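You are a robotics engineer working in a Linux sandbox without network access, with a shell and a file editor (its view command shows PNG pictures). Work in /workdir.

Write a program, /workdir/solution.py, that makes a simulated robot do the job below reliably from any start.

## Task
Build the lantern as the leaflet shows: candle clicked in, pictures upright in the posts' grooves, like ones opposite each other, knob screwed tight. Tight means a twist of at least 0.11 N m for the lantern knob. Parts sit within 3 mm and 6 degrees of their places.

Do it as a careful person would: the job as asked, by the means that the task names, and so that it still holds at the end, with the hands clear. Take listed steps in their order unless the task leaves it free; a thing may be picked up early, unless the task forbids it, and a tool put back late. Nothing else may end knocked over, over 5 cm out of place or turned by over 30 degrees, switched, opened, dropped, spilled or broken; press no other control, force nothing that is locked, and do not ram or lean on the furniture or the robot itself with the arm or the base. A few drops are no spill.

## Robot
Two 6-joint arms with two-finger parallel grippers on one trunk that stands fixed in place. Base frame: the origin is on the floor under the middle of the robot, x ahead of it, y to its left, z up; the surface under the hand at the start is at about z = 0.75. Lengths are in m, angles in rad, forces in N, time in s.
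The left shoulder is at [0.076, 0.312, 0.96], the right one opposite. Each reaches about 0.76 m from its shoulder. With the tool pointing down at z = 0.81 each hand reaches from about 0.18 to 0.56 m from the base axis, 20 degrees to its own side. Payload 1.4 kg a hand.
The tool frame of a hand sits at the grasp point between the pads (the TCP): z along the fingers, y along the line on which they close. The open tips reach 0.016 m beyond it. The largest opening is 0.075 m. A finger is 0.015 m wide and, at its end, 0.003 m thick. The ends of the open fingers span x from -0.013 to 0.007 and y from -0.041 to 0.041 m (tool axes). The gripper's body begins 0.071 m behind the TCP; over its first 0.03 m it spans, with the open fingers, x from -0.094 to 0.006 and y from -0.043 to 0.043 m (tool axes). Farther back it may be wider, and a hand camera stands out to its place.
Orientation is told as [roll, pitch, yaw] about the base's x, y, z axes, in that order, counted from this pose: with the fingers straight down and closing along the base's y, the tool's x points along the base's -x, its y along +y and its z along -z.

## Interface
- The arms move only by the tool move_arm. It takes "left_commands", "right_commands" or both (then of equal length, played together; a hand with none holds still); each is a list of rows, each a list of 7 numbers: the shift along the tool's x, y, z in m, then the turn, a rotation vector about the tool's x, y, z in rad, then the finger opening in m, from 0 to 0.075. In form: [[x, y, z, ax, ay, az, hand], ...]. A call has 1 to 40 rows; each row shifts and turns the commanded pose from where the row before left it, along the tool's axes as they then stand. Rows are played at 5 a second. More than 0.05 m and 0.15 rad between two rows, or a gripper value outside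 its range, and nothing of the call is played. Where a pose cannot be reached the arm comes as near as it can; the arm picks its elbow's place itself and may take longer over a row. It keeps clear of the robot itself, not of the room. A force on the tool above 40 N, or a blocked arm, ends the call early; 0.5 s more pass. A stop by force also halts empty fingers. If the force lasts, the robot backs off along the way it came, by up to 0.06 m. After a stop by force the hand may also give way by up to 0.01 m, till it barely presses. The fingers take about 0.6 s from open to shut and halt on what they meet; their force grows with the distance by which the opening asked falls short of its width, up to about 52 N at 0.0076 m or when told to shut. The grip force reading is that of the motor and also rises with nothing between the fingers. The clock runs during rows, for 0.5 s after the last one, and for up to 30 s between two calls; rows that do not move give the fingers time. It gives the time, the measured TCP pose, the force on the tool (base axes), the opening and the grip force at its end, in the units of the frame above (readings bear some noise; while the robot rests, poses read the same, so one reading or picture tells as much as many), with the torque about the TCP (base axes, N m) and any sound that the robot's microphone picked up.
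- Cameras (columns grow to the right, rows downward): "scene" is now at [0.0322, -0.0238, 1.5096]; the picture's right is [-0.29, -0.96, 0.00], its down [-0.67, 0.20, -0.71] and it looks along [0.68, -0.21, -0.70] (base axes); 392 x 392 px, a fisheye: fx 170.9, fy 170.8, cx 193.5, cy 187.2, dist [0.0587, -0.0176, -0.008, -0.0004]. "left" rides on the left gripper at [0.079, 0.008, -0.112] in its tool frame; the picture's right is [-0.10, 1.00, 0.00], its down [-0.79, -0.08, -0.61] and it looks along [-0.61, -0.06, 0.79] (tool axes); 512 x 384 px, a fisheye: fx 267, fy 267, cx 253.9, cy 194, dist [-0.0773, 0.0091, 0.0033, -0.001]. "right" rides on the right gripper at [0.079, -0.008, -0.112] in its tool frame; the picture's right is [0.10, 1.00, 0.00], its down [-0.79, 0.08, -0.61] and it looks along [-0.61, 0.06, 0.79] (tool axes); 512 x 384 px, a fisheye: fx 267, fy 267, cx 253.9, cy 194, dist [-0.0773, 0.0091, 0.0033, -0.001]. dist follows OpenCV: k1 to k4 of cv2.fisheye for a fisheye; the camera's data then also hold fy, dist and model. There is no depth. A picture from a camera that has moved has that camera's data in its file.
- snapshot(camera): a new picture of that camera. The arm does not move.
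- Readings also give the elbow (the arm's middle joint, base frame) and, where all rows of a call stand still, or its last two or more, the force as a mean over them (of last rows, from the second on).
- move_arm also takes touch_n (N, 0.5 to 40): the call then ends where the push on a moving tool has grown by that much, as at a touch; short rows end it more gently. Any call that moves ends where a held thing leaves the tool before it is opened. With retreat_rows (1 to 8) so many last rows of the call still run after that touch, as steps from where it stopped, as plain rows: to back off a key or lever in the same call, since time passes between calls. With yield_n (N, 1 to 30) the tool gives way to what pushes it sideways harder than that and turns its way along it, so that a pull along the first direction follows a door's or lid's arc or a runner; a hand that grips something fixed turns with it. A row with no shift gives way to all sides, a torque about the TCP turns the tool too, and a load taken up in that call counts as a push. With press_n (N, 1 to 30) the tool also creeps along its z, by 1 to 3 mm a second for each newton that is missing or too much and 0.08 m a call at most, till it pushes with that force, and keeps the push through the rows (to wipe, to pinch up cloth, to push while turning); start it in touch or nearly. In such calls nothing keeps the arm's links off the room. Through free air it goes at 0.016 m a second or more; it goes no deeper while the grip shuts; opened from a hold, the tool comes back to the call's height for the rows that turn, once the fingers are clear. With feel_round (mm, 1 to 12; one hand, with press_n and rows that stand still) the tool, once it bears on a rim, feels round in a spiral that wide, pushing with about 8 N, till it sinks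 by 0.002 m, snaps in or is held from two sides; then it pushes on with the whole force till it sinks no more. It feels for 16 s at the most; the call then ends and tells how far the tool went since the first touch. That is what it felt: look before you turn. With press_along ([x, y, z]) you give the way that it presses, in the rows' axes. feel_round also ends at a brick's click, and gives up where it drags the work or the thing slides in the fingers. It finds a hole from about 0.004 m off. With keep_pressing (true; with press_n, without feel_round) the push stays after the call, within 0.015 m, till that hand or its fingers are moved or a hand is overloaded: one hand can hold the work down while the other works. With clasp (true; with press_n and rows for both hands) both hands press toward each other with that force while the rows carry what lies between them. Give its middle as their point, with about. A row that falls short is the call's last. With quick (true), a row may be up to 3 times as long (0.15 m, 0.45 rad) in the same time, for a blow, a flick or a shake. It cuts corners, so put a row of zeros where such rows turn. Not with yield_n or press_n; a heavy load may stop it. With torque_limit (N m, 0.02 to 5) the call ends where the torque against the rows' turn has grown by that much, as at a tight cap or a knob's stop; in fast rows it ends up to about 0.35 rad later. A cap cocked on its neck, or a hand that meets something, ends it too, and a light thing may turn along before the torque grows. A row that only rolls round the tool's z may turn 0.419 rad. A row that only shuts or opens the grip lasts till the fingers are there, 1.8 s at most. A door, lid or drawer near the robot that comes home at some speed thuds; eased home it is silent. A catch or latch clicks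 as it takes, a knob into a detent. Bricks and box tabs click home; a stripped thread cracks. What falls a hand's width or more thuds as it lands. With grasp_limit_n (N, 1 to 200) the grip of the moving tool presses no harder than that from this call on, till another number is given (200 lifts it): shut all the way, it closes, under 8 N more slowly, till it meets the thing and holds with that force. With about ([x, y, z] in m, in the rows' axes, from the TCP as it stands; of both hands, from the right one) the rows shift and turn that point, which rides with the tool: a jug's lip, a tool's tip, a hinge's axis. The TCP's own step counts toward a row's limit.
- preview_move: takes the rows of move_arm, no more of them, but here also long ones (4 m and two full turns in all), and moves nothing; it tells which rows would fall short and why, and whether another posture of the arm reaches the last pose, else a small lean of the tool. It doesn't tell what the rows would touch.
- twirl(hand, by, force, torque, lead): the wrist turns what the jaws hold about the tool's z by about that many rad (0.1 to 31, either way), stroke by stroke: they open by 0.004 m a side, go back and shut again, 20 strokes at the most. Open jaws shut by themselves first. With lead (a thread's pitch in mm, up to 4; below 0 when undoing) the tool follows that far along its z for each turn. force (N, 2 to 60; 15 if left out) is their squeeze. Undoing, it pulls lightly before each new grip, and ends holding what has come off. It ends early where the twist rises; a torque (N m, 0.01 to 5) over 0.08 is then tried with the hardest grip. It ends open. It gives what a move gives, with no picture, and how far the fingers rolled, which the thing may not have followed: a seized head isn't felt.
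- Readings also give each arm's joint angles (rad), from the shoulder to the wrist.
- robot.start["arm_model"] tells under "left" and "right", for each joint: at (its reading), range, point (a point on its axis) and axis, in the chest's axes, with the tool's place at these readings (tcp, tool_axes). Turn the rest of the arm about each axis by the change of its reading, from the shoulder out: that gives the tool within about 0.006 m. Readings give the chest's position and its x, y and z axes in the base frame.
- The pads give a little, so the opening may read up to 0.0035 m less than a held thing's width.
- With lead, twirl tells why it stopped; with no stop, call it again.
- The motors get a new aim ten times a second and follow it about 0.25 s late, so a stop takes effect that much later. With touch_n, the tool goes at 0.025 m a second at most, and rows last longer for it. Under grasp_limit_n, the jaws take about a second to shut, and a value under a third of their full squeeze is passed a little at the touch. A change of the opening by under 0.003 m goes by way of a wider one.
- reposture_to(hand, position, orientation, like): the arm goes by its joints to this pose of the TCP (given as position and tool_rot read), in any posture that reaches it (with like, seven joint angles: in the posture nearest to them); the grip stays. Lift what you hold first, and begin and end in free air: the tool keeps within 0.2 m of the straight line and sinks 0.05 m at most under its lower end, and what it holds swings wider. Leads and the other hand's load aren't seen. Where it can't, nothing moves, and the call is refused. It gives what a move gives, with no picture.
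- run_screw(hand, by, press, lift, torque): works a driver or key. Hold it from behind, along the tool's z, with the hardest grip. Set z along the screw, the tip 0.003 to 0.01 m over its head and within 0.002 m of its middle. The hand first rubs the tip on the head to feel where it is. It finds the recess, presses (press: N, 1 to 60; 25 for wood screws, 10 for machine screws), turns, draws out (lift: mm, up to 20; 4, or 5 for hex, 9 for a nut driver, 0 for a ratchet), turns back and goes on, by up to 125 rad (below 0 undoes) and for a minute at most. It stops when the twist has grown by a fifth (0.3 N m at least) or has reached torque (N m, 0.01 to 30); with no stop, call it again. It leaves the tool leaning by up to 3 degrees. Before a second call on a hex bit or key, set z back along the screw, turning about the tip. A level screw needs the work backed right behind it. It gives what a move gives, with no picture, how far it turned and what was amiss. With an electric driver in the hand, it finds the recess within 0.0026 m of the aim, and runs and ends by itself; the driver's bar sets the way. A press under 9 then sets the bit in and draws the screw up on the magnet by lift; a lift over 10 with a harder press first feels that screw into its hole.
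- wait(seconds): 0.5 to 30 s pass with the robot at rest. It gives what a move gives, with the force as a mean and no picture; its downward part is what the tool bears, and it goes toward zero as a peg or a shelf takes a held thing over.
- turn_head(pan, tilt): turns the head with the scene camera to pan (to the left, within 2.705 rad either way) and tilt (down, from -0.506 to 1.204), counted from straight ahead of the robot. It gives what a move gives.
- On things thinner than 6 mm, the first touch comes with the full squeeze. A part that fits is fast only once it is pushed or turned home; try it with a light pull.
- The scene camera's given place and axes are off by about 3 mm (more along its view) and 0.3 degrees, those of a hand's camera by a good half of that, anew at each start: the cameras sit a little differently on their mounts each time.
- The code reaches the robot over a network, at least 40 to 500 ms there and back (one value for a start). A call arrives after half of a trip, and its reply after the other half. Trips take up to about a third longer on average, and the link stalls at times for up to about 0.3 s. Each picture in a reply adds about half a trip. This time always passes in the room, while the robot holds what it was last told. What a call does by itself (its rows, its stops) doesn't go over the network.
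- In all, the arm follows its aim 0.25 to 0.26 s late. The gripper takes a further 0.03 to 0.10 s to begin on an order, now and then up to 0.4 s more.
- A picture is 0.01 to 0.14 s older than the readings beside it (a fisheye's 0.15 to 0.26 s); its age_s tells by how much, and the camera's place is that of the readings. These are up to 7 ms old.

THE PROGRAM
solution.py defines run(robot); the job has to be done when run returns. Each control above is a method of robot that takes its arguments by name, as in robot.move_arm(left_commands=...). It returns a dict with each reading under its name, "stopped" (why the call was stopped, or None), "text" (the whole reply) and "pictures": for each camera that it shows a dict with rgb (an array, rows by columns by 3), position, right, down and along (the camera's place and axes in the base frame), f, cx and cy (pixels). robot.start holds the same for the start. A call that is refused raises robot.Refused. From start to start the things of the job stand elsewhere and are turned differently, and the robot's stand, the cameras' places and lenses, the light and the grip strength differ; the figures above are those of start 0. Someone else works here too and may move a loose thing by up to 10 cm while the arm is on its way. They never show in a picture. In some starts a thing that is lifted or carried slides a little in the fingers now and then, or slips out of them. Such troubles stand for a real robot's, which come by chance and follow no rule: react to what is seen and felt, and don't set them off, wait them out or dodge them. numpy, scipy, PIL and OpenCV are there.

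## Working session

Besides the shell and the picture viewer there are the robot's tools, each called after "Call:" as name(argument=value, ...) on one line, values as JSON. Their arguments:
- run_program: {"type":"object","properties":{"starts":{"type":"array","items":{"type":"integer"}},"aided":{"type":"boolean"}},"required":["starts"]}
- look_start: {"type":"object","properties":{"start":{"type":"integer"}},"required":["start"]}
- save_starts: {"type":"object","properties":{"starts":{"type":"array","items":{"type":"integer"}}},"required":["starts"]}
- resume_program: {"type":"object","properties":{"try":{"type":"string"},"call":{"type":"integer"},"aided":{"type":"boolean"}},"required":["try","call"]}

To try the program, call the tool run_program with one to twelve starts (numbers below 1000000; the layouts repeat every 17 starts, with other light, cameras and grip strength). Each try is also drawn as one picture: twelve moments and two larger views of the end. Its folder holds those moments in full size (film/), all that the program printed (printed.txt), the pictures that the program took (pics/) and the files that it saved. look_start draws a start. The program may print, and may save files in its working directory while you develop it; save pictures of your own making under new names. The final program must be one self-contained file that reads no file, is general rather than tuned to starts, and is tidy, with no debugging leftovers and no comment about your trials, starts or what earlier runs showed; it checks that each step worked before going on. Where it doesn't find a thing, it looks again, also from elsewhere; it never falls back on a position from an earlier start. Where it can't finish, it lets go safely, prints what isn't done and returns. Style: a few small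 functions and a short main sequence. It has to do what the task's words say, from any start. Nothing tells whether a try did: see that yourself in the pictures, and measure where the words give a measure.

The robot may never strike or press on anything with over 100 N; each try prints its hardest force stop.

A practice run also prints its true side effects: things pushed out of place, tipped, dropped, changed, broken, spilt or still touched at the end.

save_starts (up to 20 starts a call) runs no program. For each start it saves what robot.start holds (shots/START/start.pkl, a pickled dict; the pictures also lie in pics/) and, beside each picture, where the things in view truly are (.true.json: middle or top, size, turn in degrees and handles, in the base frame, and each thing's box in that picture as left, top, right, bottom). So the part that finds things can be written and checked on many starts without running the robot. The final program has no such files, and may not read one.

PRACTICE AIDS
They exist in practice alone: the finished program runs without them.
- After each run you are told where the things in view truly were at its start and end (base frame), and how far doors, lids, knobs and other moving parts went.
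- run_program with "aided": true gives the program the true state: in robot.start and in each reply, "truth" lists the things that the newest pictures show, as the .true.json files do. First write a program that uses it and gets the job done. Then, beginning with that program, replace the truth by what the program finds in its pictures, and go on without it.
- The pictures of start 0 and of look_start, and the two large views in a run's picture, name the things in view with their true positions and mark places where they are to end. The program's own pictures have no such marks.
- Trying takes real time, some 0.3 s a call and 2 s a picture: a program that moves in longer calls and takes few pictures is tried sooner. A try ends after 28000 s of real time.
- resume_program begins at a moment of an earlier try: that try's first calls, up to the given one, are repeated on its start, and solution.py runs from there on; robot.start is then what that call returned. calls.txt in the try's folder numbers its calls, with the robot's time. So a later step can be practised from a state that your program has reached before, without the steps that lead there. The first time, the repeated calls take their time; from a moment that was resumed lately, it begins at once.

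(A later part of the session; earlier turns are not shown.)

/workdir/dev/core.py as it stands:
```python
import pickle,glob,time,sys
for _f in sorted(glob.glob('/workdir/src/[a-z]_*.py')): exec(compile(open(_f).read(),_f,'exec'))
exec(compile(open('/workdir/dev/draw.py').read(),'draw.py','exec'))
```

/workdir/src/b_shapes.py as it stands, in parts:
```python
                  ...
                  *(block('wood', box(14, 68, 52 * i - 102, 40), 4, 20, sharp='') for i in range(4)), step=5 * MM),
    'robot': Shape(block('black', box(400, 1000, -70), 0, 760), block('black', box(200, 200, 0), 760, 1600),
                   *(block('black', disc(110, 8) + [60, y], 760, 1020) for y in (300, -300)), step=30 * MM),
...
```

```bash
cd /workdir; sed -i "s/block('black', box(200, 200, 0), 760, 1600)/block('black', box(200, 200, 0), 760, 1400)/" src/b_shapes.py; python3 dev/t6.py 0 2 4 5 7 9 10 15 2>&1 | sed 's/np.float64//g; s/array//g'
```

```text
/workdir/src/f_bench.py:179: RuntimeWarning: All-NaN slice encountered
  blue = [np.nanmedian(np.concatenate([self.shade(view, p, face) for view in views]) @ [0, -1, 1]) for p in self.panels]
0 edge 0.3350000000000002 6.4s
  rackNone top fNone baseNone large[  61.  -423.6   -3. ] small[ 114.7 -264.3   -5.3] knob[145.9 431.3   0. ] candl[272.2 -18.   -0. ]
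   left unseen [] knob 0.87 0.78 0.66 candle 0.67 0.64 0.61 
   left unseen ['knob'] knob 0.64 0.61 0.57 candle 0.76 0.76 0.64 
   right unseen [] knob 0.80 0.78 0.78 candle 0.53 0.53 0.50 
   right unseen [] knob 0.62 0.57 0.57 candle 0.59 0.57 0.48 
   [([0., 0., 0., 0.]), ([0., 0., 0., 0.]), ([0., 0., 0., 0.]), ([0., 0., 0., 0.])] [(90.0), (90.0), (90.0), (90.0)] [nan, nan, nan, nan]
  rackNone top fNone baseNone large[  61.  -423.6   -2.    -3. ] small[ 114.7 -264.3   -2.    -5.3]
2 edge 0.23000000000000007 3.8s
  rackNone top fNone baseNone largeNone small[239.7 180.2   4.7] knob[429.2 169.6  -0. ] candl[173.  -60.3   0. ]
   left unseen [] knob 0.86 0.66 0.62 candle 0.68 0.66 0.62 
   left unseen [] knob 0.74 0.69 0.61 candle 0.67 0.64 0.62 
   right unseen [] knob 0.75 0.74 0.73 candle 0.71 0.65 0.65 
   right unseen [] knob 0.65 0.63 0.63 candle 0.54 0.53 0.53 
   [([0., 0., 0., 0.]), ([0., 0., 0., 0.]), ([0., 0., 0., 0.]), ([0., 0., 0., 0.])] [(93.0), (93.0), (93.0), (93.0)] [nan, nan, nan, nan]
  rackNone top fNone baseNone largeNone small[239.7 180.2  -2.    4.7]
4 edge 0.18500000000000003 9.2s
  rackNone top fNone baseNone largeNone smallNone knob[569.4  86.3  -0. ] candl[306.4  34.1   0. ]
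   left unseen [] knob 1.07* 1.04 0.92 candle 0.86 0.72 0.70 
   left unseen [] knob 1.12* 1.10 0.79 candle 0.67 0.66 0.66 
   right unseen [] knob 0.90 0.79 0.77 candle 0.66 0.62 0.62 
   right unseen [] knob 0.85 0.72 0.71 candle 0.77 0.66 0.61 
   [([0., 0., 0., 0.]), ([0., 0., 0., 0.]), ([0., 0., 0., 0.]), ([0., 0., 0., 0.])] [(83.0), (83.0), (83.0), (83.0)] [nan, nan, nan, nan]
  rackNone top fNone baseNone largeNone smallNone
5 edge 0.18000000000000002 4.5s
  rackNone top fNone baseNone largeNone small[215.9 230.5 -14.2] knob[222.2 277.2   0. ] candl[ 120.2 -213.5   -0. ]
   left unseen [] knob 0.69 0.67 0.66 candle 0.76 0.76 0.68 
   left unseen [] knob 0.82 0.75 0.63 candle 0.75 0.72 0.70 
   right unseen [] knob 1.07 1.04 0.75 candle 0.71 0.68 0.66 
   right unseen [] knob 0.69 0.65 0.62 candle 0.62 0.62 0.60 
   [([0., 0., 0., 0.]), ([0., 0., 0., 0.]), ([0., 0., 0., 0.]), ([0., 0., 0., 0.])] [(93.0), (93.0), (93.0), (93.0)] [nan, nan, nan, nan]
  rackNone top fNone baseNone largeNone small[215.9 230.5  -2.  -14.2]
7 edge 0.23500000000000007 9.0s
  rackNone top fNone baseNone largeNone smallNone knob[ -9.  340.7  -0. ] candl[ 417.3 -107.1    0. ]
   left unseen [] knob 0.68 0.63 0.62 candle 0.81 0.48 0.47 
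   left unseen [] knob 0.71 0.68 0.67 candle 0.72 0.72 0.47 
   right unseen [] knob 0.77 0.76 0.76 candle 0.68 0.64 0.63 
   right unseen [] knob 0.61 0.60 0.60 candle 0.65 0.63 0.63 
   [([0., 0., 0., 0.]), ([0., 0., 0., 0.]), ([0., 0., 0., 0.]), ([0., 0., 0., 0.])] [(90.0), (90.0), (90.0), (90.0)] [nan, nan, nan, nan]
  rackNone top fNone baseNone largeNone smallNone
9 edge 0.29000000000000015 5.2s
  rackNone top fNone baseNone largeNone small[208.5 230.    6. ] knob[246.2 322.1   0. ] candl[ 418.7 -235.    -0. ]
   left unseen [] knob 0.94 0.73 0.67 candle 0.57 0.56 0.55 
   left unseen ['knob'] knob 0.71 0.69 0.65 candle 0.67 0.58 0.43 
   right unseen [] knob 0.83 0.80 0.78 candle 0.65 0.55 0.55 
   right unseen [] knob 0.80* 0.67 0.67 candle 0.67 0.60 0.55 
   [([0., 0., 0., 0.]), ([0., 0., 0., 0.]), ([0., 0., 0., 0.]), ([0., 0., 0., 0.])] [(90.0), (90.0), (90.0), (90.0)] [nan, nan, nan, nan]
  rackNone top fNone baseNone largeNone small[208.5 230.   -2.    6. ]
10 edge 0.28500000000000014 7.3s
  rack[ 292.3 -279.8   -1.8] top fNone baseNone largeNone small[  64.8 -251.2  -19.3] knob[154.2 150.7   0. ] candl[ 424. -233.    0.]
   left unseen [] knob 1.08 1.06 0.90 candle 0.65 0.63 0.59 
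   left unseen ['knob'] knob 0.99 0.76 0.74 candle 0.87 0.66 0.65 
   right unseen [] knob 0.92 0.76 0.75 candle 0.65 0.64 0.56 
   right unseen [] knob 0.93 0.72 0.70 candle 0.61 0.59 0.56 
   [([-9.,  0.,  0.,  0.]), ([-8.,  0.,  0.,  0.]), ([-7.,  0.,  0.,  0.]), ([-7.,  0.,  0., -9.])] [(88.0), (88.0), (88.0), (88.0)] [-0.01, -0.01, -0.02, nan]
  rack[ 292.3 -279.8    2.    -1.8] top fNone baseNone largeNone small[  64.8 -251.2   -2.   -19.3]
15 edge 0.19000000000000003 3.2s
  rackNone top fNone baseNone largeNone small[259.7 238.7 -18.7] knob[579.1  24.    0. ] candl[ 159.8 -255.3   -0. ]
   left unseen [] knob 1.03 0.89 0.67 candle 0.67 0.66 0.63 
   left unseen [] knob 0.81 0.81 0.76 candle 0.70 0.68 0.65 
   right unseen [] knob 0.78 0.77 0.75 candle 0.74 0.71 0.63 
   right unseen [] knob 0.60 0.60 0.58 candle 0.66 0.60 0.57 
   [([0., 0., 0., 0.]), ([0., 0., 0., 0.]), ([0., 0., 0., 0.]), ([0., 0., 0., 0.])] [(90.0), (90.0), (90.0), (90.0)] [nan, nan, nan, nan]
  rackNone top fNone baseNone largeNone small[259.7 238.7  -2.  -18.7]
```

```bash
cd /workdir; ls; ls src dev runs; wc -l src/*.py; cat src/a_geometry.py src/b_shapes.py
```

```text
dev
pics
runs
shots
solution.py
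src
start0
dev:
a.png
b.png
b4.pkl
b4b.pkl
b4c.pkl
build.py
c1.py
c2.py
col.py
core.py
dim.json
draw.py
e1.py
e2.py
e3.py
e4.py
f1.py
f2.py
k0.py
kin.py
kin_core.py
lib0.py
lib1.py
m0.py
m1.py
m2.py
m3.py
m4.py
m5.py
mask_left.npy
mask_right.npy
med_left.png
med_right.png
mont.py
t1.py
t2.py
t3.py
t4.py
t5.py
t6.py
tab.py
vis0.py
x1.py
x2.py

runs:
002_start1
003_start1
004_start1
005_start1
007_start0
007_start10
007_start15
007_start2
007_start4
007_start5
007_start7
007_start9
008_start1
009_start1
010_start1
011_start1

src:
a_geometry.py
b_shapes.py
c_view.py
d_world.py
e_arm.py
f_bench.py
  126 src/a_geometry.py
  105 src/b_shapes.py
  100 src/c_view.py
  140 src/d_world.py
  147 src/e_arm.py
  197 src/f_bench.py
  815 total
"""Builds the lantern kit with two arms.

Every part has a block model. The models are fitted to the pictures, and one Kalman filter keeps
the poses of the parts together with the errors of the arms and cameras. Grips and paths are
planned on these models, and every step is checked by a new look.
"""
import functools
import itertools

import cv2
import numpy as np
from numpy.linalg import inv, norm
from scipy import ndimage
from scipy.spatial import ConvexHull
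from scipy.spatial.transform import Rotation

MM, DEG = 1e-3, np.pi / 180
TABLE = 0.75
OPEN = 0.075
SIDE = {'left': 1, 'right': -1}
RNG = np.random.default_rng(0)


class Failed(Exception):
    """A step did not work."""


# ---------------------------------------------------------------- poses

def turn(axis, angle):
    """Rotation about x, y or z (0, 1, 2) as a 4 x 4 pose."""
    T, i, j = np.eye(4), (axis + 1) % 3, (axis + 2) % 3
    T[i, i] = T[j, j] = np.cos(angle)
    T[j, i], T[i, j] = np.sin(angle), -np.sin(angle)
    return T


def at(x=0.0, y=0.0, z=0.0, yaw=0.0):
    T = turn(2, yaw)
    T[:3, 3] = x, y, z
    return T


def twist(v):
    """The pose with shift v[:3] and rotation vector v[3:]."""
    T = at(*v[:3])
    T[:3, :3] = cv2.Rodrigues(np.array(v[3:], float))[0]
    return T


def untwist(T):
    return np.r_[T[:3, 3], Rotation.from_matrix(T[:3, :3]).as_rotvec()]


def adjoint(T):
    """Carries a small motion from the axes of T to those that T is given in."""
    A = np.kron(np.eye(2), T[:3, :3])
    A[:3, 3:] = np.cross(T[:3, 3], T[:3, :3].T).T
    return A


def put(T, points):
    return np.asarray(points) @ T[:3, :3].T + T[:3, 3]


def unit(v):
    return v / np.maximum(norm(v, axis=-1, keepdims=True), 1e-12)


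def heading(T):
    return np.arctan2(T[1, 0], T[0, 0])


def wrap(angle, period=2 * np.pi):
    return (angle + period / 2) % period - period / 2


def spread(*sigmas):
    """Covariance of a pose from its standard errors in mm (x, y, z) and degrees (about x, y, z)."""
    return np.diag((np.array(sigmas) * np.repeat([MM, DEG], 3)) ** 2)


# ---------------------------------------------------------------- kinematics

DOWN = np.diag([-1.0, 1, -1, 1])
JOINT_LOW = np.array([-2.58, -1.535, 0.45, -1.535, 0.035, -2.059])
JOINT_HIGH = np.array([3.02, 2.059, 3.054, 1.535, 3.106, 2.059])


def forward(side, q):
    """Tool pose at the joint angles q, with a point on each joint's axis and its direction."""
    links = [(2, -side * q[0], (0.06, 0.3 * side, 0.96), -side), (1, q[1], (0.02, 0, 0), 1),
             (1, q[2] - np.pi / 2, (0, 0, 0.264), 1), (1, q[3] - np.pi / 2, (0.245, 0, 0.06), 1),
             (0, side * (q[4] - np.pi / 2), (0, 0, -0.074), side), (2, side * q[5], (0, 0, 0), side)]
    T, points, axes = np.eye(4), [], []
    for axis, angle, offset, sense in links:
        T = T @ at(*offset) @ turn(axis, angle)
        points.append(T[:3, 3])
        axes.append(sense * T[:3, axis])
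    return T @ DOWN @ at(0.044, 0, 0.1663), np.array(points), np.array(axes)


def backward(side, T):
    """Joint angles for a tool pose; out of reach, the elbow comes out straight."""
    wrist = put(T, [-0.044, 0, -0.1663]) - [0.06, 0.3 * side, 0.96]
    azimuth = np.arctan2(wrist[1], wrist[0])
    Q = turn(2, -azimuth) @ T
    pitch, out = np.arctan2(Q[0, 2], -Q[2, 2]), np.arcsin(np.clip(Q[1, 2], -1, 1))
    u, v = norm(wrist[:2]) - 0.02 - 0.074 * np.sin(pitch), wrist[2] + 0.074 * np.cos(pitch)
    upper, fore = 0.264, np.hypot(0.245, 0.06)
    bend = np.arccos(np.clip((u * u + v * v - upper ** 2 - fore ** 2) / (2 * upper * fore), -1, 1))
    shoulder = np.arctan2(u, v) - np.arctan2(fore * np.sin(bend), upper + fore * np.cos(bend))
    elbow = bend + np.arctan2(0.06, 0.245)
    roll = heading(turn(0, -out) @ turn(1, pitch) @ Q @ DOWN)
    return np.array([-side * azimuth, shoulder, elbow, np.pi - pitch - shoulder - elbow,
                     np.pi / 2 + side * out, side * roll])


def leeway(q):
    """How far the joints are from their ends, the elbow from being nearly straight."""
    return min((q - JOINT_LOW).min(), (JOINT_HIGH - q).min())


def tool(x, y, z, yaw, tilt):
    """Tool pose whose fingers point down, and forward by tilt in the direction yaw."""
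    return at(x, y, z, yaw) @ turn(1, -tilt) @ DOWN


# ---------------------------------------------------------------- models of the things (mm)

# colour against the table's: mean and deviation of log red/green, log blue/green and log green
COLOURS = {'brown': ((0.33, -0.12, -1.05), (0.12, 0.09, 0.45)), 'red': ((0.85, -0.2, -1.15), (0.22, 0.16, 0.4)),
           'green': ((-0.45, -0.2, -0.4), (0.18, 0.1, 0.3)), 'brass': ((0.23, -0.8, -0.6), (0.12, 0.28, 0.45)),
           'yellow': ((0.23, -0.8, -0.3), (0.1, 0.3, 0.35)), 'white': ((0.01, -0.05, 0.45), (0.05, 0.06, 0.17)),
           'paper': ((0.12, -0.11, -0.15), (0.06, 0.07, 0.3)), 'wood': ((0.17, -0.26, -0.03), (0.06, 0.08, 0.3)),
           'black': ((0.0, 0.05, -1.7), (0.1, 0.12, 0.5))}
CORNERS = np.array([(1, 1), (-1, 1), (-1, -1), (1, -1)])


def box(length, width=None, x=0, y=0):
    return CORNERS * [length / 2, (width or length) / 2] + [x, y]


def disc(diameter, sides=24):
    angles = np.arange(sides) * 2 * np.pi / sides
    return diameter / 2 * np.c_[np.cos(angles), np.sin(angles)]


def block(colour, outline, z0, z1, top=None, sharp='lus'):
    """A prism or frustum; sharp tells which of its edges show: lower, upper, side."""
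    A, B = (np.c_[o, np.full(len(o), z)] * MM for o, z in ((outline, z0), (outline if top is None else top, z1)))
    A2, B2 = np.roll(A, -1, 0), np.roll(B, -1, 0)
    faces, up = unit(np.cross(B2 - A, B - A2)), np.tile([0, 0, 1.0], (len(A), 1))
    kinds = {'l': (A, A2, faces, -up), 'u': (B, B2, faces, up), 's': (A, B, faces, np.roll(faces, 1, 0))}
    edges = [(*edge, colour, kind in sharp) for kind in kinds for edge in zip(*kinds[kind])]
    return edges, np.unique(ConvexHull(np.r_[A, B]).equations.round(6), axis=0)


def hole(outline, z):
    A = np.c_[outline, np.full(len(outline), z)] * MM
    return [(a, b, (0, 0, 1), (0, 0, 1), 'black', True) for a, b in zip(A, np.roll(A, -1, 0))], None


class Shape:
    """Convex solids, and points along their edges with the edge's direction and its two faces."""

    def __init__(self, *pieces, step=2 * MM):
        self.solids = [solid for _, solid in pieces if solid is not None]
        start, end, face1, face2, colour, sharp = map(np.array, zip(*(e for edges, _ in pieces for e in edges)))
        counts = np.maximum(1, np.round(norm(end - start, axis=1) / step - 0.6)).astype(int)
        i = np.repeat(np.arange(len(counts)), counts)
        share = np.concatenate([np.arange(1, n + 1) / (n + 1) for n in counts])
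        self.points = start[i] + share[:, None] * (end - start)[i]
        self.along, self.face1, self.face2 = unit(end - start)[i], face1[i], face2[i]
        self.colour, self.sharp = np.array([list(COLOURS).index(c) for c in colour])[i], sharp[i]
        bend = (self.face1 * self.face2).sum(1)
        self.crease = (bend < 0.8) | (bend > 0.99999)
        self.middle = (self.points.min(0) + self.points.max(0)) / 2
        self.radius = norm(self.points - self.middle, axis=1).max()

    def distance(self, points):
        """Roughly how far each point lies outside (below 0: inside)."""
        return np.min([(points @ s[:, :3].T + s[:, 3]).max(1) for s in self.solids], axis=0)

    def hides(self, eye, points, margin):
        hidden = np.zeros(len(points), bool)
        for s in self.solids:
            height, rate = s[:, :3] @ eye + s[:, 3] - margin, (points - eye) @ s[:, :3].T + 1e-12
            cut = -height / rate
            hidden |= np.where(rate > 0, cut, 1).min(1).clip(None, 1) > np.where(rate < 0, cut, 0).max(1).clip(0)
        return hidden


def roof(width, eave, collar, z0, z1):
    return Shape(block('green', box(width), 0, eave, sharp='lu'), block('green', box(width), eave, 0.6 * z0, box(collar), ''),
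                 block('red', box(collar), z0, z1), hole(box(14.6), z1))


@functools.lru_cache(None)
def hand_shape(opening):
    """Fingers, body, wrist and camera in the tool's axes, at an opening in mm."""
    levels = [(-69, 8, -94, 22), (-55, 10, -75, 21), (-30, 7.5, -36, 13.6), (-5, 5, -21.4, 8), (15.5, 6.5, -5.5, 3)]
    pieces = [block('black', box(100, 86, -44), -101, -71), block('black', box(75, 75, -44), -200, -101),
              block('black', box(46, 50, 90), -155, -118)]
    for sign in (1, -1):
        rings = [(box(near - far, thick, (near + far) / 2, sign * (opening + thick) / 2), z) for z, near, far, thick in levels]
        pieces += [block('black', a, z0, z1, b) for (a, z0), (b, z1) in zip(rings, rings[1:])]
    return Shape(*pieces, step=5 * MM)


PITCH = 46.1
POST_SECTION = np.array([(8, 8), (2, 8), (2, 4), (-2, 4), (-2, 8), (-8, 8), (-8, -8), (8, -8), (8, -2), (4, -2), (4, 2), (8, 2)])
SHAPES = {
    'base': Shape(block('brown', box(132), 0, 8), block('brown', box(120), 8, 21), block('brass', disc(41), 21, 30),
                  hole(disc(36.8), 30), *(hole(box(7.6) + PITCH * c, 21) for c in CORNERS)),
    'candle': Shape(block('white', disc(34), 0, 33), block('yellow', disc(8, 8), 36, 52, disc(3, 8), 's')),
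    'post': Shape(block('red', POST_SECTION, 12, 112), block('red', box(6.8), 0, 12, sharp='s'),
                  block('red', box(6.8), 112, 121.3, sharp='s'), block('red', box(6.8), 121.3, 123, box(5.5), 'u')),
    'blossom panel': Shape(block('paper', box(83, 3), 0, 100)),
    'fish panel': Shape(block('yellow', box(83, 3), 0, 100)),
    'top frame': Shape(block('brown', box(116), 0, 11), block('brown', box(13.6), 11, 75), block('brass', disc(4.5, 12), 75, 89),
                       *(hole(box(size) + pitch * c, 11) for size, pitch in ((7.6, PITCH), (25, 21.6)) for c in CORNERS)),
    'large roof': roof(146, 2, 34, 22, 36),
    'small roof': roof(94, 1, 26, 18, 30),
    'knob': Shape(block('brass', disc(20), 0, 14, sharp='ls'), block('brass', disc(20), 14, 22, disc(28), 's'),
                  block('brass', disc(28), 22, 30, disc(25), 'us'), block('brass', disc(25), 30, 38, disc(8), 'us')),
    'rack': Shape(block('wood', box(280, 230), 0, 4, sharp='u'), block('wood', box(205, 39, -22, -85), 4, 20),
                  *(block('wood', box(14, 68, 52 * i - 102, 40), 4, 20, sharp='') for i in range(4)), step=5 * MM),
    'robot': Shape(block('black', box(400, 1000, -70), 0, 760), block('black', box(200, 200, 0), 760, 1400),
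                   *(block('black', disc(110, 8) + [60, y], 760, 1020) for y in (300, -300)), step=30 * MM),
}
```

```bash
cd /workdir; cat src/c_view.py src/d_world.py
```

```text
# ---------------------------------------------------------------- pictures

def lookup(image, uv):
    flat = uv.reshape(len(uv), -1, 2).astype(np.float32)
    values = cv2.remap(image, flat, None, cv2.INTER_LINEAR, borderMode=cv2.BORDER_REPLICATE)
    return values.reshape(uv.shape[:-1] + image.shape[2:])


def picture_pose(picture):
    U, _, V = np.linalg.svd(np.c_[picture['right'], picture['down'], picture['along']])
    T = at(*picture['position'])
    T[:3, :3] = U @ V
    return T


def project(picture, points):
    """Pixels of points given in the axes of a fisheye camera."""
    radius = np.maximum(np.hypot(points[..., 0], points[..., 1]), 1e-9)
    angle = np.minimum(np.arctan2(radius, points[..., 2]), 1.5)
    bent = angle * np.polyval(np.r_[picture['dist'][::-1], 1], angle ** 2)
    return points[..., :2] * (bent / radius)[..., None] * [picture['f'], picture['fy']] + [picture['cx'], picture['cy']]


def usable(picture, uv):
    """Which pixels show the room, rather than the lens's rim or the gripper's own body."""
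    height, width = picture['rgb'].shape[:2]
    u, v = np.moveaxis(uv, -1, 0)
    inside = (u > 3) & (u < width - 4) & (v > 3) & (v < height - 4) & (np.hypot(u - picture['cx'], v - picture['cy']) < 260)
    return inside & ((width == height) | (v < 260) | (u < 90) | (u > 425))


def table_grid(z=TABLE, step=5 * MM):
    return np.stack(np.meshgrid(np.arange(0.15, 0.8, step), np.arange(-0.7, 0.6, step), [z], indexing='ij'), -1)[:, :, 0]


def table_colour(picture):
    """The colour in which this camera shows the grey table."""
    uv = project(picture, put(inv(picture_pose(picture)), table_grid()[30:100].reshape(-1, 3)))
    colours = lookup(cv2.blur(picture['rgb'].astype(np.float32), (3, 3)), uv[usable(picture, uv)]) + 1
    colours = colours[colours[:, 1] > 0.6 * np.median(colours[:, 1])]
    tints, tint = np.log(colours / colours[:, 1:2]), np.array([0.07, 0, -0.1])
    for width in (0.15, 0.1, 0.06, 0.06):
        alike = np.abs(tints - tint).max(1) < width
        tint = np.median(tints[alike], axis=0)
    return np.median(colours[alike], axis=0).astype(np.float32)


class View:
    """A picture made ready for matching: its logarithm and how like each colour its pixels are."""

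    def __init__(self, picture, camera):
        self.picture, self.camera, self.blurred = picture, camera, {}
        self.image = cv2.GaussianBlur(picture['rgb'].astype(np.float32), (0, 0), 0.6) / camera.grey
        self.log = np.log(self.image + 0.04)
        red, green, blue = np.moveaxis(self.log, -1, 0)
        tone = np.dstack([red - green, blue - green, green])
        self.likeness = np.float32([np.exp(-0.25 * (((tone - mean) / sd) ** 2).sum(2)) for mean, sd in COLOURS.values()])

    def match(self, edges, uv, blur):
        """Per edge point at the pixels uv: is there an edge, with the thing's colour on its inner side?"""
        if blur not in self.blurred:
            stack = self.likeness.reshape(-1, self.log.shape[1])
            self.blurred[blur] = [cv2.GaussianBlur(m, (0, 0), 0.6 * blur) for m in (self.log, stack)]
        log, likeness = self.blurred[blur]
        outer, inner = uv + blur * edges['normal'], uv - blur * edges['normal']
        step = norm(lookup(log, outer) - lookup(log, inner), axis=-1)
        page = np.outer(edges['colour'], [0, len(log)])
        contrast = lookup(likeness, inner + page) - lookup(likeness, outer + page)
        return step / (step + 0.2) + contrast * edges['outline']

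    def search(self, edges, cov):
        """The change of state, among those that cov allows, that lays the edges best on the picture."""
        edges = {key: value[::1 + len(value) // 200] for key, value in edges.items()}
        values, vectors = np.linalg.eigh(cov)
        root = vectors * np.sqrt(values.clip(0))
        motion = (edges['rates'] @ root).reshape(-1, len(cov))
        _, sizes, modes = np.linalg.svd(motion / np.sqrt(len(edges['uv'])), full_matrices=False)
        sizes, modes = sizes[:12], modes[:12]
        tries = np.r_[np.zeros((1, len(sizes))), 1.3 * RNG.normal(size=(1200 if sizes[0] > 3 else 200, len(sizes)))]
        for blur in [b for b in (8, 5, 3, 2) if b < sizes[0] / 2] + [1.4, 1, 1]:
            uv = edges['uv'] + (tries @ modes @ motion.T).reshape(len(tries), -1, 2)
            score = self.match(edges, uv, blur).mean(1) - 0.004 * (tries ** 2).sum(1)
            best = tries[np.argsort(-score)[:20]]
            jitter = RNG.normal(size=(280, len(sizes))) / np.hypot(2, 2 * sizes / blur)
            tries = np.r_[best, np.repeat(best, 14, axis=0) + jitter]
        return root @ modes.T @ best[0]

    def offsets(self, edges, reach):
        """How far along its normal each edge point is from an edge in the picture, and how plain that is."""
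        steps, normal = np.arange(-reach - 1, reach + 1.1, 0.5), edges['normal'][:, None]
        line = edges['uv'][:, None] + steps[:, None] * normal
        profile = np.mean([lookup(self.image, line + k * normal[..., ::-1] * [1, -1]) for k in (-1, 0, 1)], axis=0)
        slope = norm(profile[:, 2:] - profile[:, :-2], axis=2)
        before, here, after = slope[:, :-2], slope[:, 1:-1], slope[:, 2:]
        plain = here / (here + 0.15 * profile[:, 2:-2].mean(2) + 0.025) * ((here > before) & (here >= after))
        pick = np.arange(len(line)), (plain * np.exp(-(steps[2:-2] / reach) ** 2)).argmax(1)
        fraction = 0.25 * (before - after) / np.minimum(before - 2 * here + after, -1e-6)
        return (steps[2:-2] + fraction.clip(-0.5, 0.5))[pick], plain[pick]


# ---------------------------------------------------------------- the filter

class Node:
    """A thing with a pose in its parent's axes. Its entries in the filter are small changes of that pose."""
    size = 6

    def __init__(self, world, name, parent=None):
        self.world, self.name, self.parent, self.local = world, name, parent, np.eye(4)
        self.shape, self.known, self.errors = SHAPES.get(name), False, np.zeros(self.size - 6)
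        self.slot = np.arange(self.size) + len(world.cov)
        world.cov = np.pad(world.cov, (0, self.size))
        world.nodes.append(self)

    @property
    def pose(self):
        return self.local if self.parent is None else self.parent.pose @ self.local

    def rates(self):
        """How the pose moves, in the base frame, with each entry of the filter."""
        J = np.zeros((6, len(self.world.cov))) if self.parent is None else self.parent.rates()
        J[:, self.slot[:6]] += adjoint(self.pose)
        return J

    def set(self, parent, local, cov):
        self.parent, self.local, self.known = parent, local, True
        self.world.cov[self.slot[:6]] = self.world.cov[:, self.slot[:6]] = 0
        self.loosen(cov)

    def loosen(self, cov):
        self.world.cov[np.ix_(self.slot[:6], self.slot[:6])] += cov

    def family(self):
        return [self] + [m for n in self.world.nodes if n.parent is self and n.known for m in n.family()]


class World:
    def __init__(self):
        self.nodes, self.cov, self.trial = [], np.zeros((0, 0)), []

    def things(self):
        return [n for n in self.nodes if n.shape and n.known and (n.parent is None or n.parent.known)]

    def state(self):
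        return [(n.local, n.errors) for n in self.nodes]

    def move_to(self, state, change):
        for n, (local, errors) in zip(self.nodes, state):
            n.local, n.errors = local @ twist(change[n.slot[:6]]), errors + change[n.slot[6:]]

    def hidden(self, camera, points, things):
        """Which points (base frame) the things hide from the camera."""
        hidden, eye = np.zeros(len(points), bool), camera.pose[:3, 3]
        rays = unit(points - eye)
        for thing in things:
            T = inv(thing.pose)
            middle = put(thing.pose, thing.shape.middle) - eye
            near = ~hidden & (norm(np.cross(rays, middle), axis=1) < thing.shape.radius)
            margin = 2 * MM if thing.name in SIDE else -0.2 * MM
            hidden[near] = thing.shape.hides(put(T, eye), put(T, points[near]), margin)
        return hidden

    def edges(self, view, node):
        """The node's edge points that show in the view, and how their pixels move with the filter's entries."""
        shape, camera = node.shape, view.camera
        T = inv(camera.pose) @ node.pose
        sight = inv(T)[:3, 3] - shape.points
        front1, front2 = (sight * shape.face1).sum(1) > 0, (sight * shape.face2).sum(1) > 0
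        shows = shape.sharp & ((front1 != front2) | (front1 & shape.crease))
        i = np.flatnonzero(shows & usable(view.picture, project(view.picture, put(T, shape.points))))
        i = i[~self.hidden(camera, put(node.pose, shape.points[i]), self.things())]
        points = shape.points[i]
        uv = project(view.picture, put(T, points))
        slopes = np.stack([project(view.picture, put(T, points + 1e-5 * e)) - uv for e in np.eye(3)], -1) / 1e-5
        normal = unit(np.einsum('nij,nj->ni', slopes, shape.along[i]))[:, ::-1] * [1, -1]
        outward = np.einsum('ni,nij,nj->n', normal, slopes, shape.face1[i] + shape.face2[i])
        rates = np.concatenate([slopes, np.cross(points[:, None], slopes)], -1)
        return dict(uv=uv, share=np.full(len(i), 1 / max(1, shows.sum())), normal=normal * np.where(outward < 0, -1, 1)[:, None], colour=shape.colour[i],
                    outline=(front1 != front2)[i],
                    rates=rates @ adjoint(inv(node.pose)) @ (node.rates() - camera.rates()))

    def fit(self, view, nodes, needed=np.inf, share=0.15):
        """Fits the nodes to the view and tells how well they match, or None if less than share of them
        shows. A match of at least needed goes into the filter."""
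        def all_edges():
            parts = [self.edges(view, node) for node in nodes]
            return {key: np.concatenate([p[key] for p in parts]) for key in parts[0]}

        state, edges = self.state(), all_edges()
        self.trial = state
        if edges['share'].sum() < share * len(nodes):
            return None
        change, score = view.search(edges, self.cov), 0
        for reach in (3, 2, 2, None):
            self.move_to(state, change)
            edges = all_edges()
            if edges['share'].sum() < share * len(nodes):
                break
            if reach is None:
                score = view.match(edges, edges['uv'][None], 1).mean()
                break
            offsets, plain = view.offsets(edges, reach)
            weights = plain ** 2 / (1 + (4 * offsets / reach) ** 2)
            weights *= 4 / (1 + weights.sum() / 40)
            A = np.einsum('ni,nij->nj', edges['normal'], edges['rates'])
            cov = self.cov @ inv(np.eye(len(self.cov)) + (A.T * weights) @ A @ self.cov)
            change = cov @ (A.T * weights) @ (offsets + A @ change)
        self.trial = self.state()
        if score >= needed:
            self.cov = (cov + cov.T) / 2
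        else:
            self.move_to(state, 0 * change)
        return score

    def spots(self, view, node, count):
        """Places on the table where the view shows a patch of one of the node's colours, in its size."""
        others = [t for t in self.things() if t not in node.family() and t.name != 'rack']
        for colour in np.unique(node.shape.colour[node.shape.colour != list(COLOURS).index('black')]):
            points = node.shape.points[node.shape.colour == colour]
            grid = table_grid(TABLE + 0.8 * points[:, 2].max() * (node.name != 'rack'))
            uv = project(view.picture, put(inv(view.camera.pose), grid))
            taken = self.hidden(view.camera, grid.reshape(-1, 3), others).reshape(uv.shape[:2])
            likeness = lookup(view.likeness[colour], uv) * usable(view.picture, uv) * ~taken
            size = max(np.ptp(points[:, 0]), 15 * MM) / (5 * MM)
            patch = ndimage.gaussian_filter(likeness, 0.25 * size) - ndimage.gaussian_filter(likeness, 0.6 * size)
            peaks = (patch == ndimage.maximum_filter(patch, int(size) + 2)) & (patch > 0.02)
            yield from grid[peaks][np.argsort(-patch[peaks])[:count], :2]

    def gap(self, bodies, obstacles):
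        """The least distance of the bodies (shape and pose) from the table and the obstacles, up to 3 cm."""
        least = 0.03
        for shape, T in bodies:
            points = put(T, shape.points[::2])
            least = min(least, points[:, 2].min() - TABLE)
            for other, U in obstacles:
                if norm(put(T, shape.middle) - put(U, other.middle)) < shape.radius + other.radius + least:
                    least = min(least, other.distance(put(inv(U), points)).min(),
                                shape.distance(put(inv(T) @ U, other.points[::3])).min())
        return least
```

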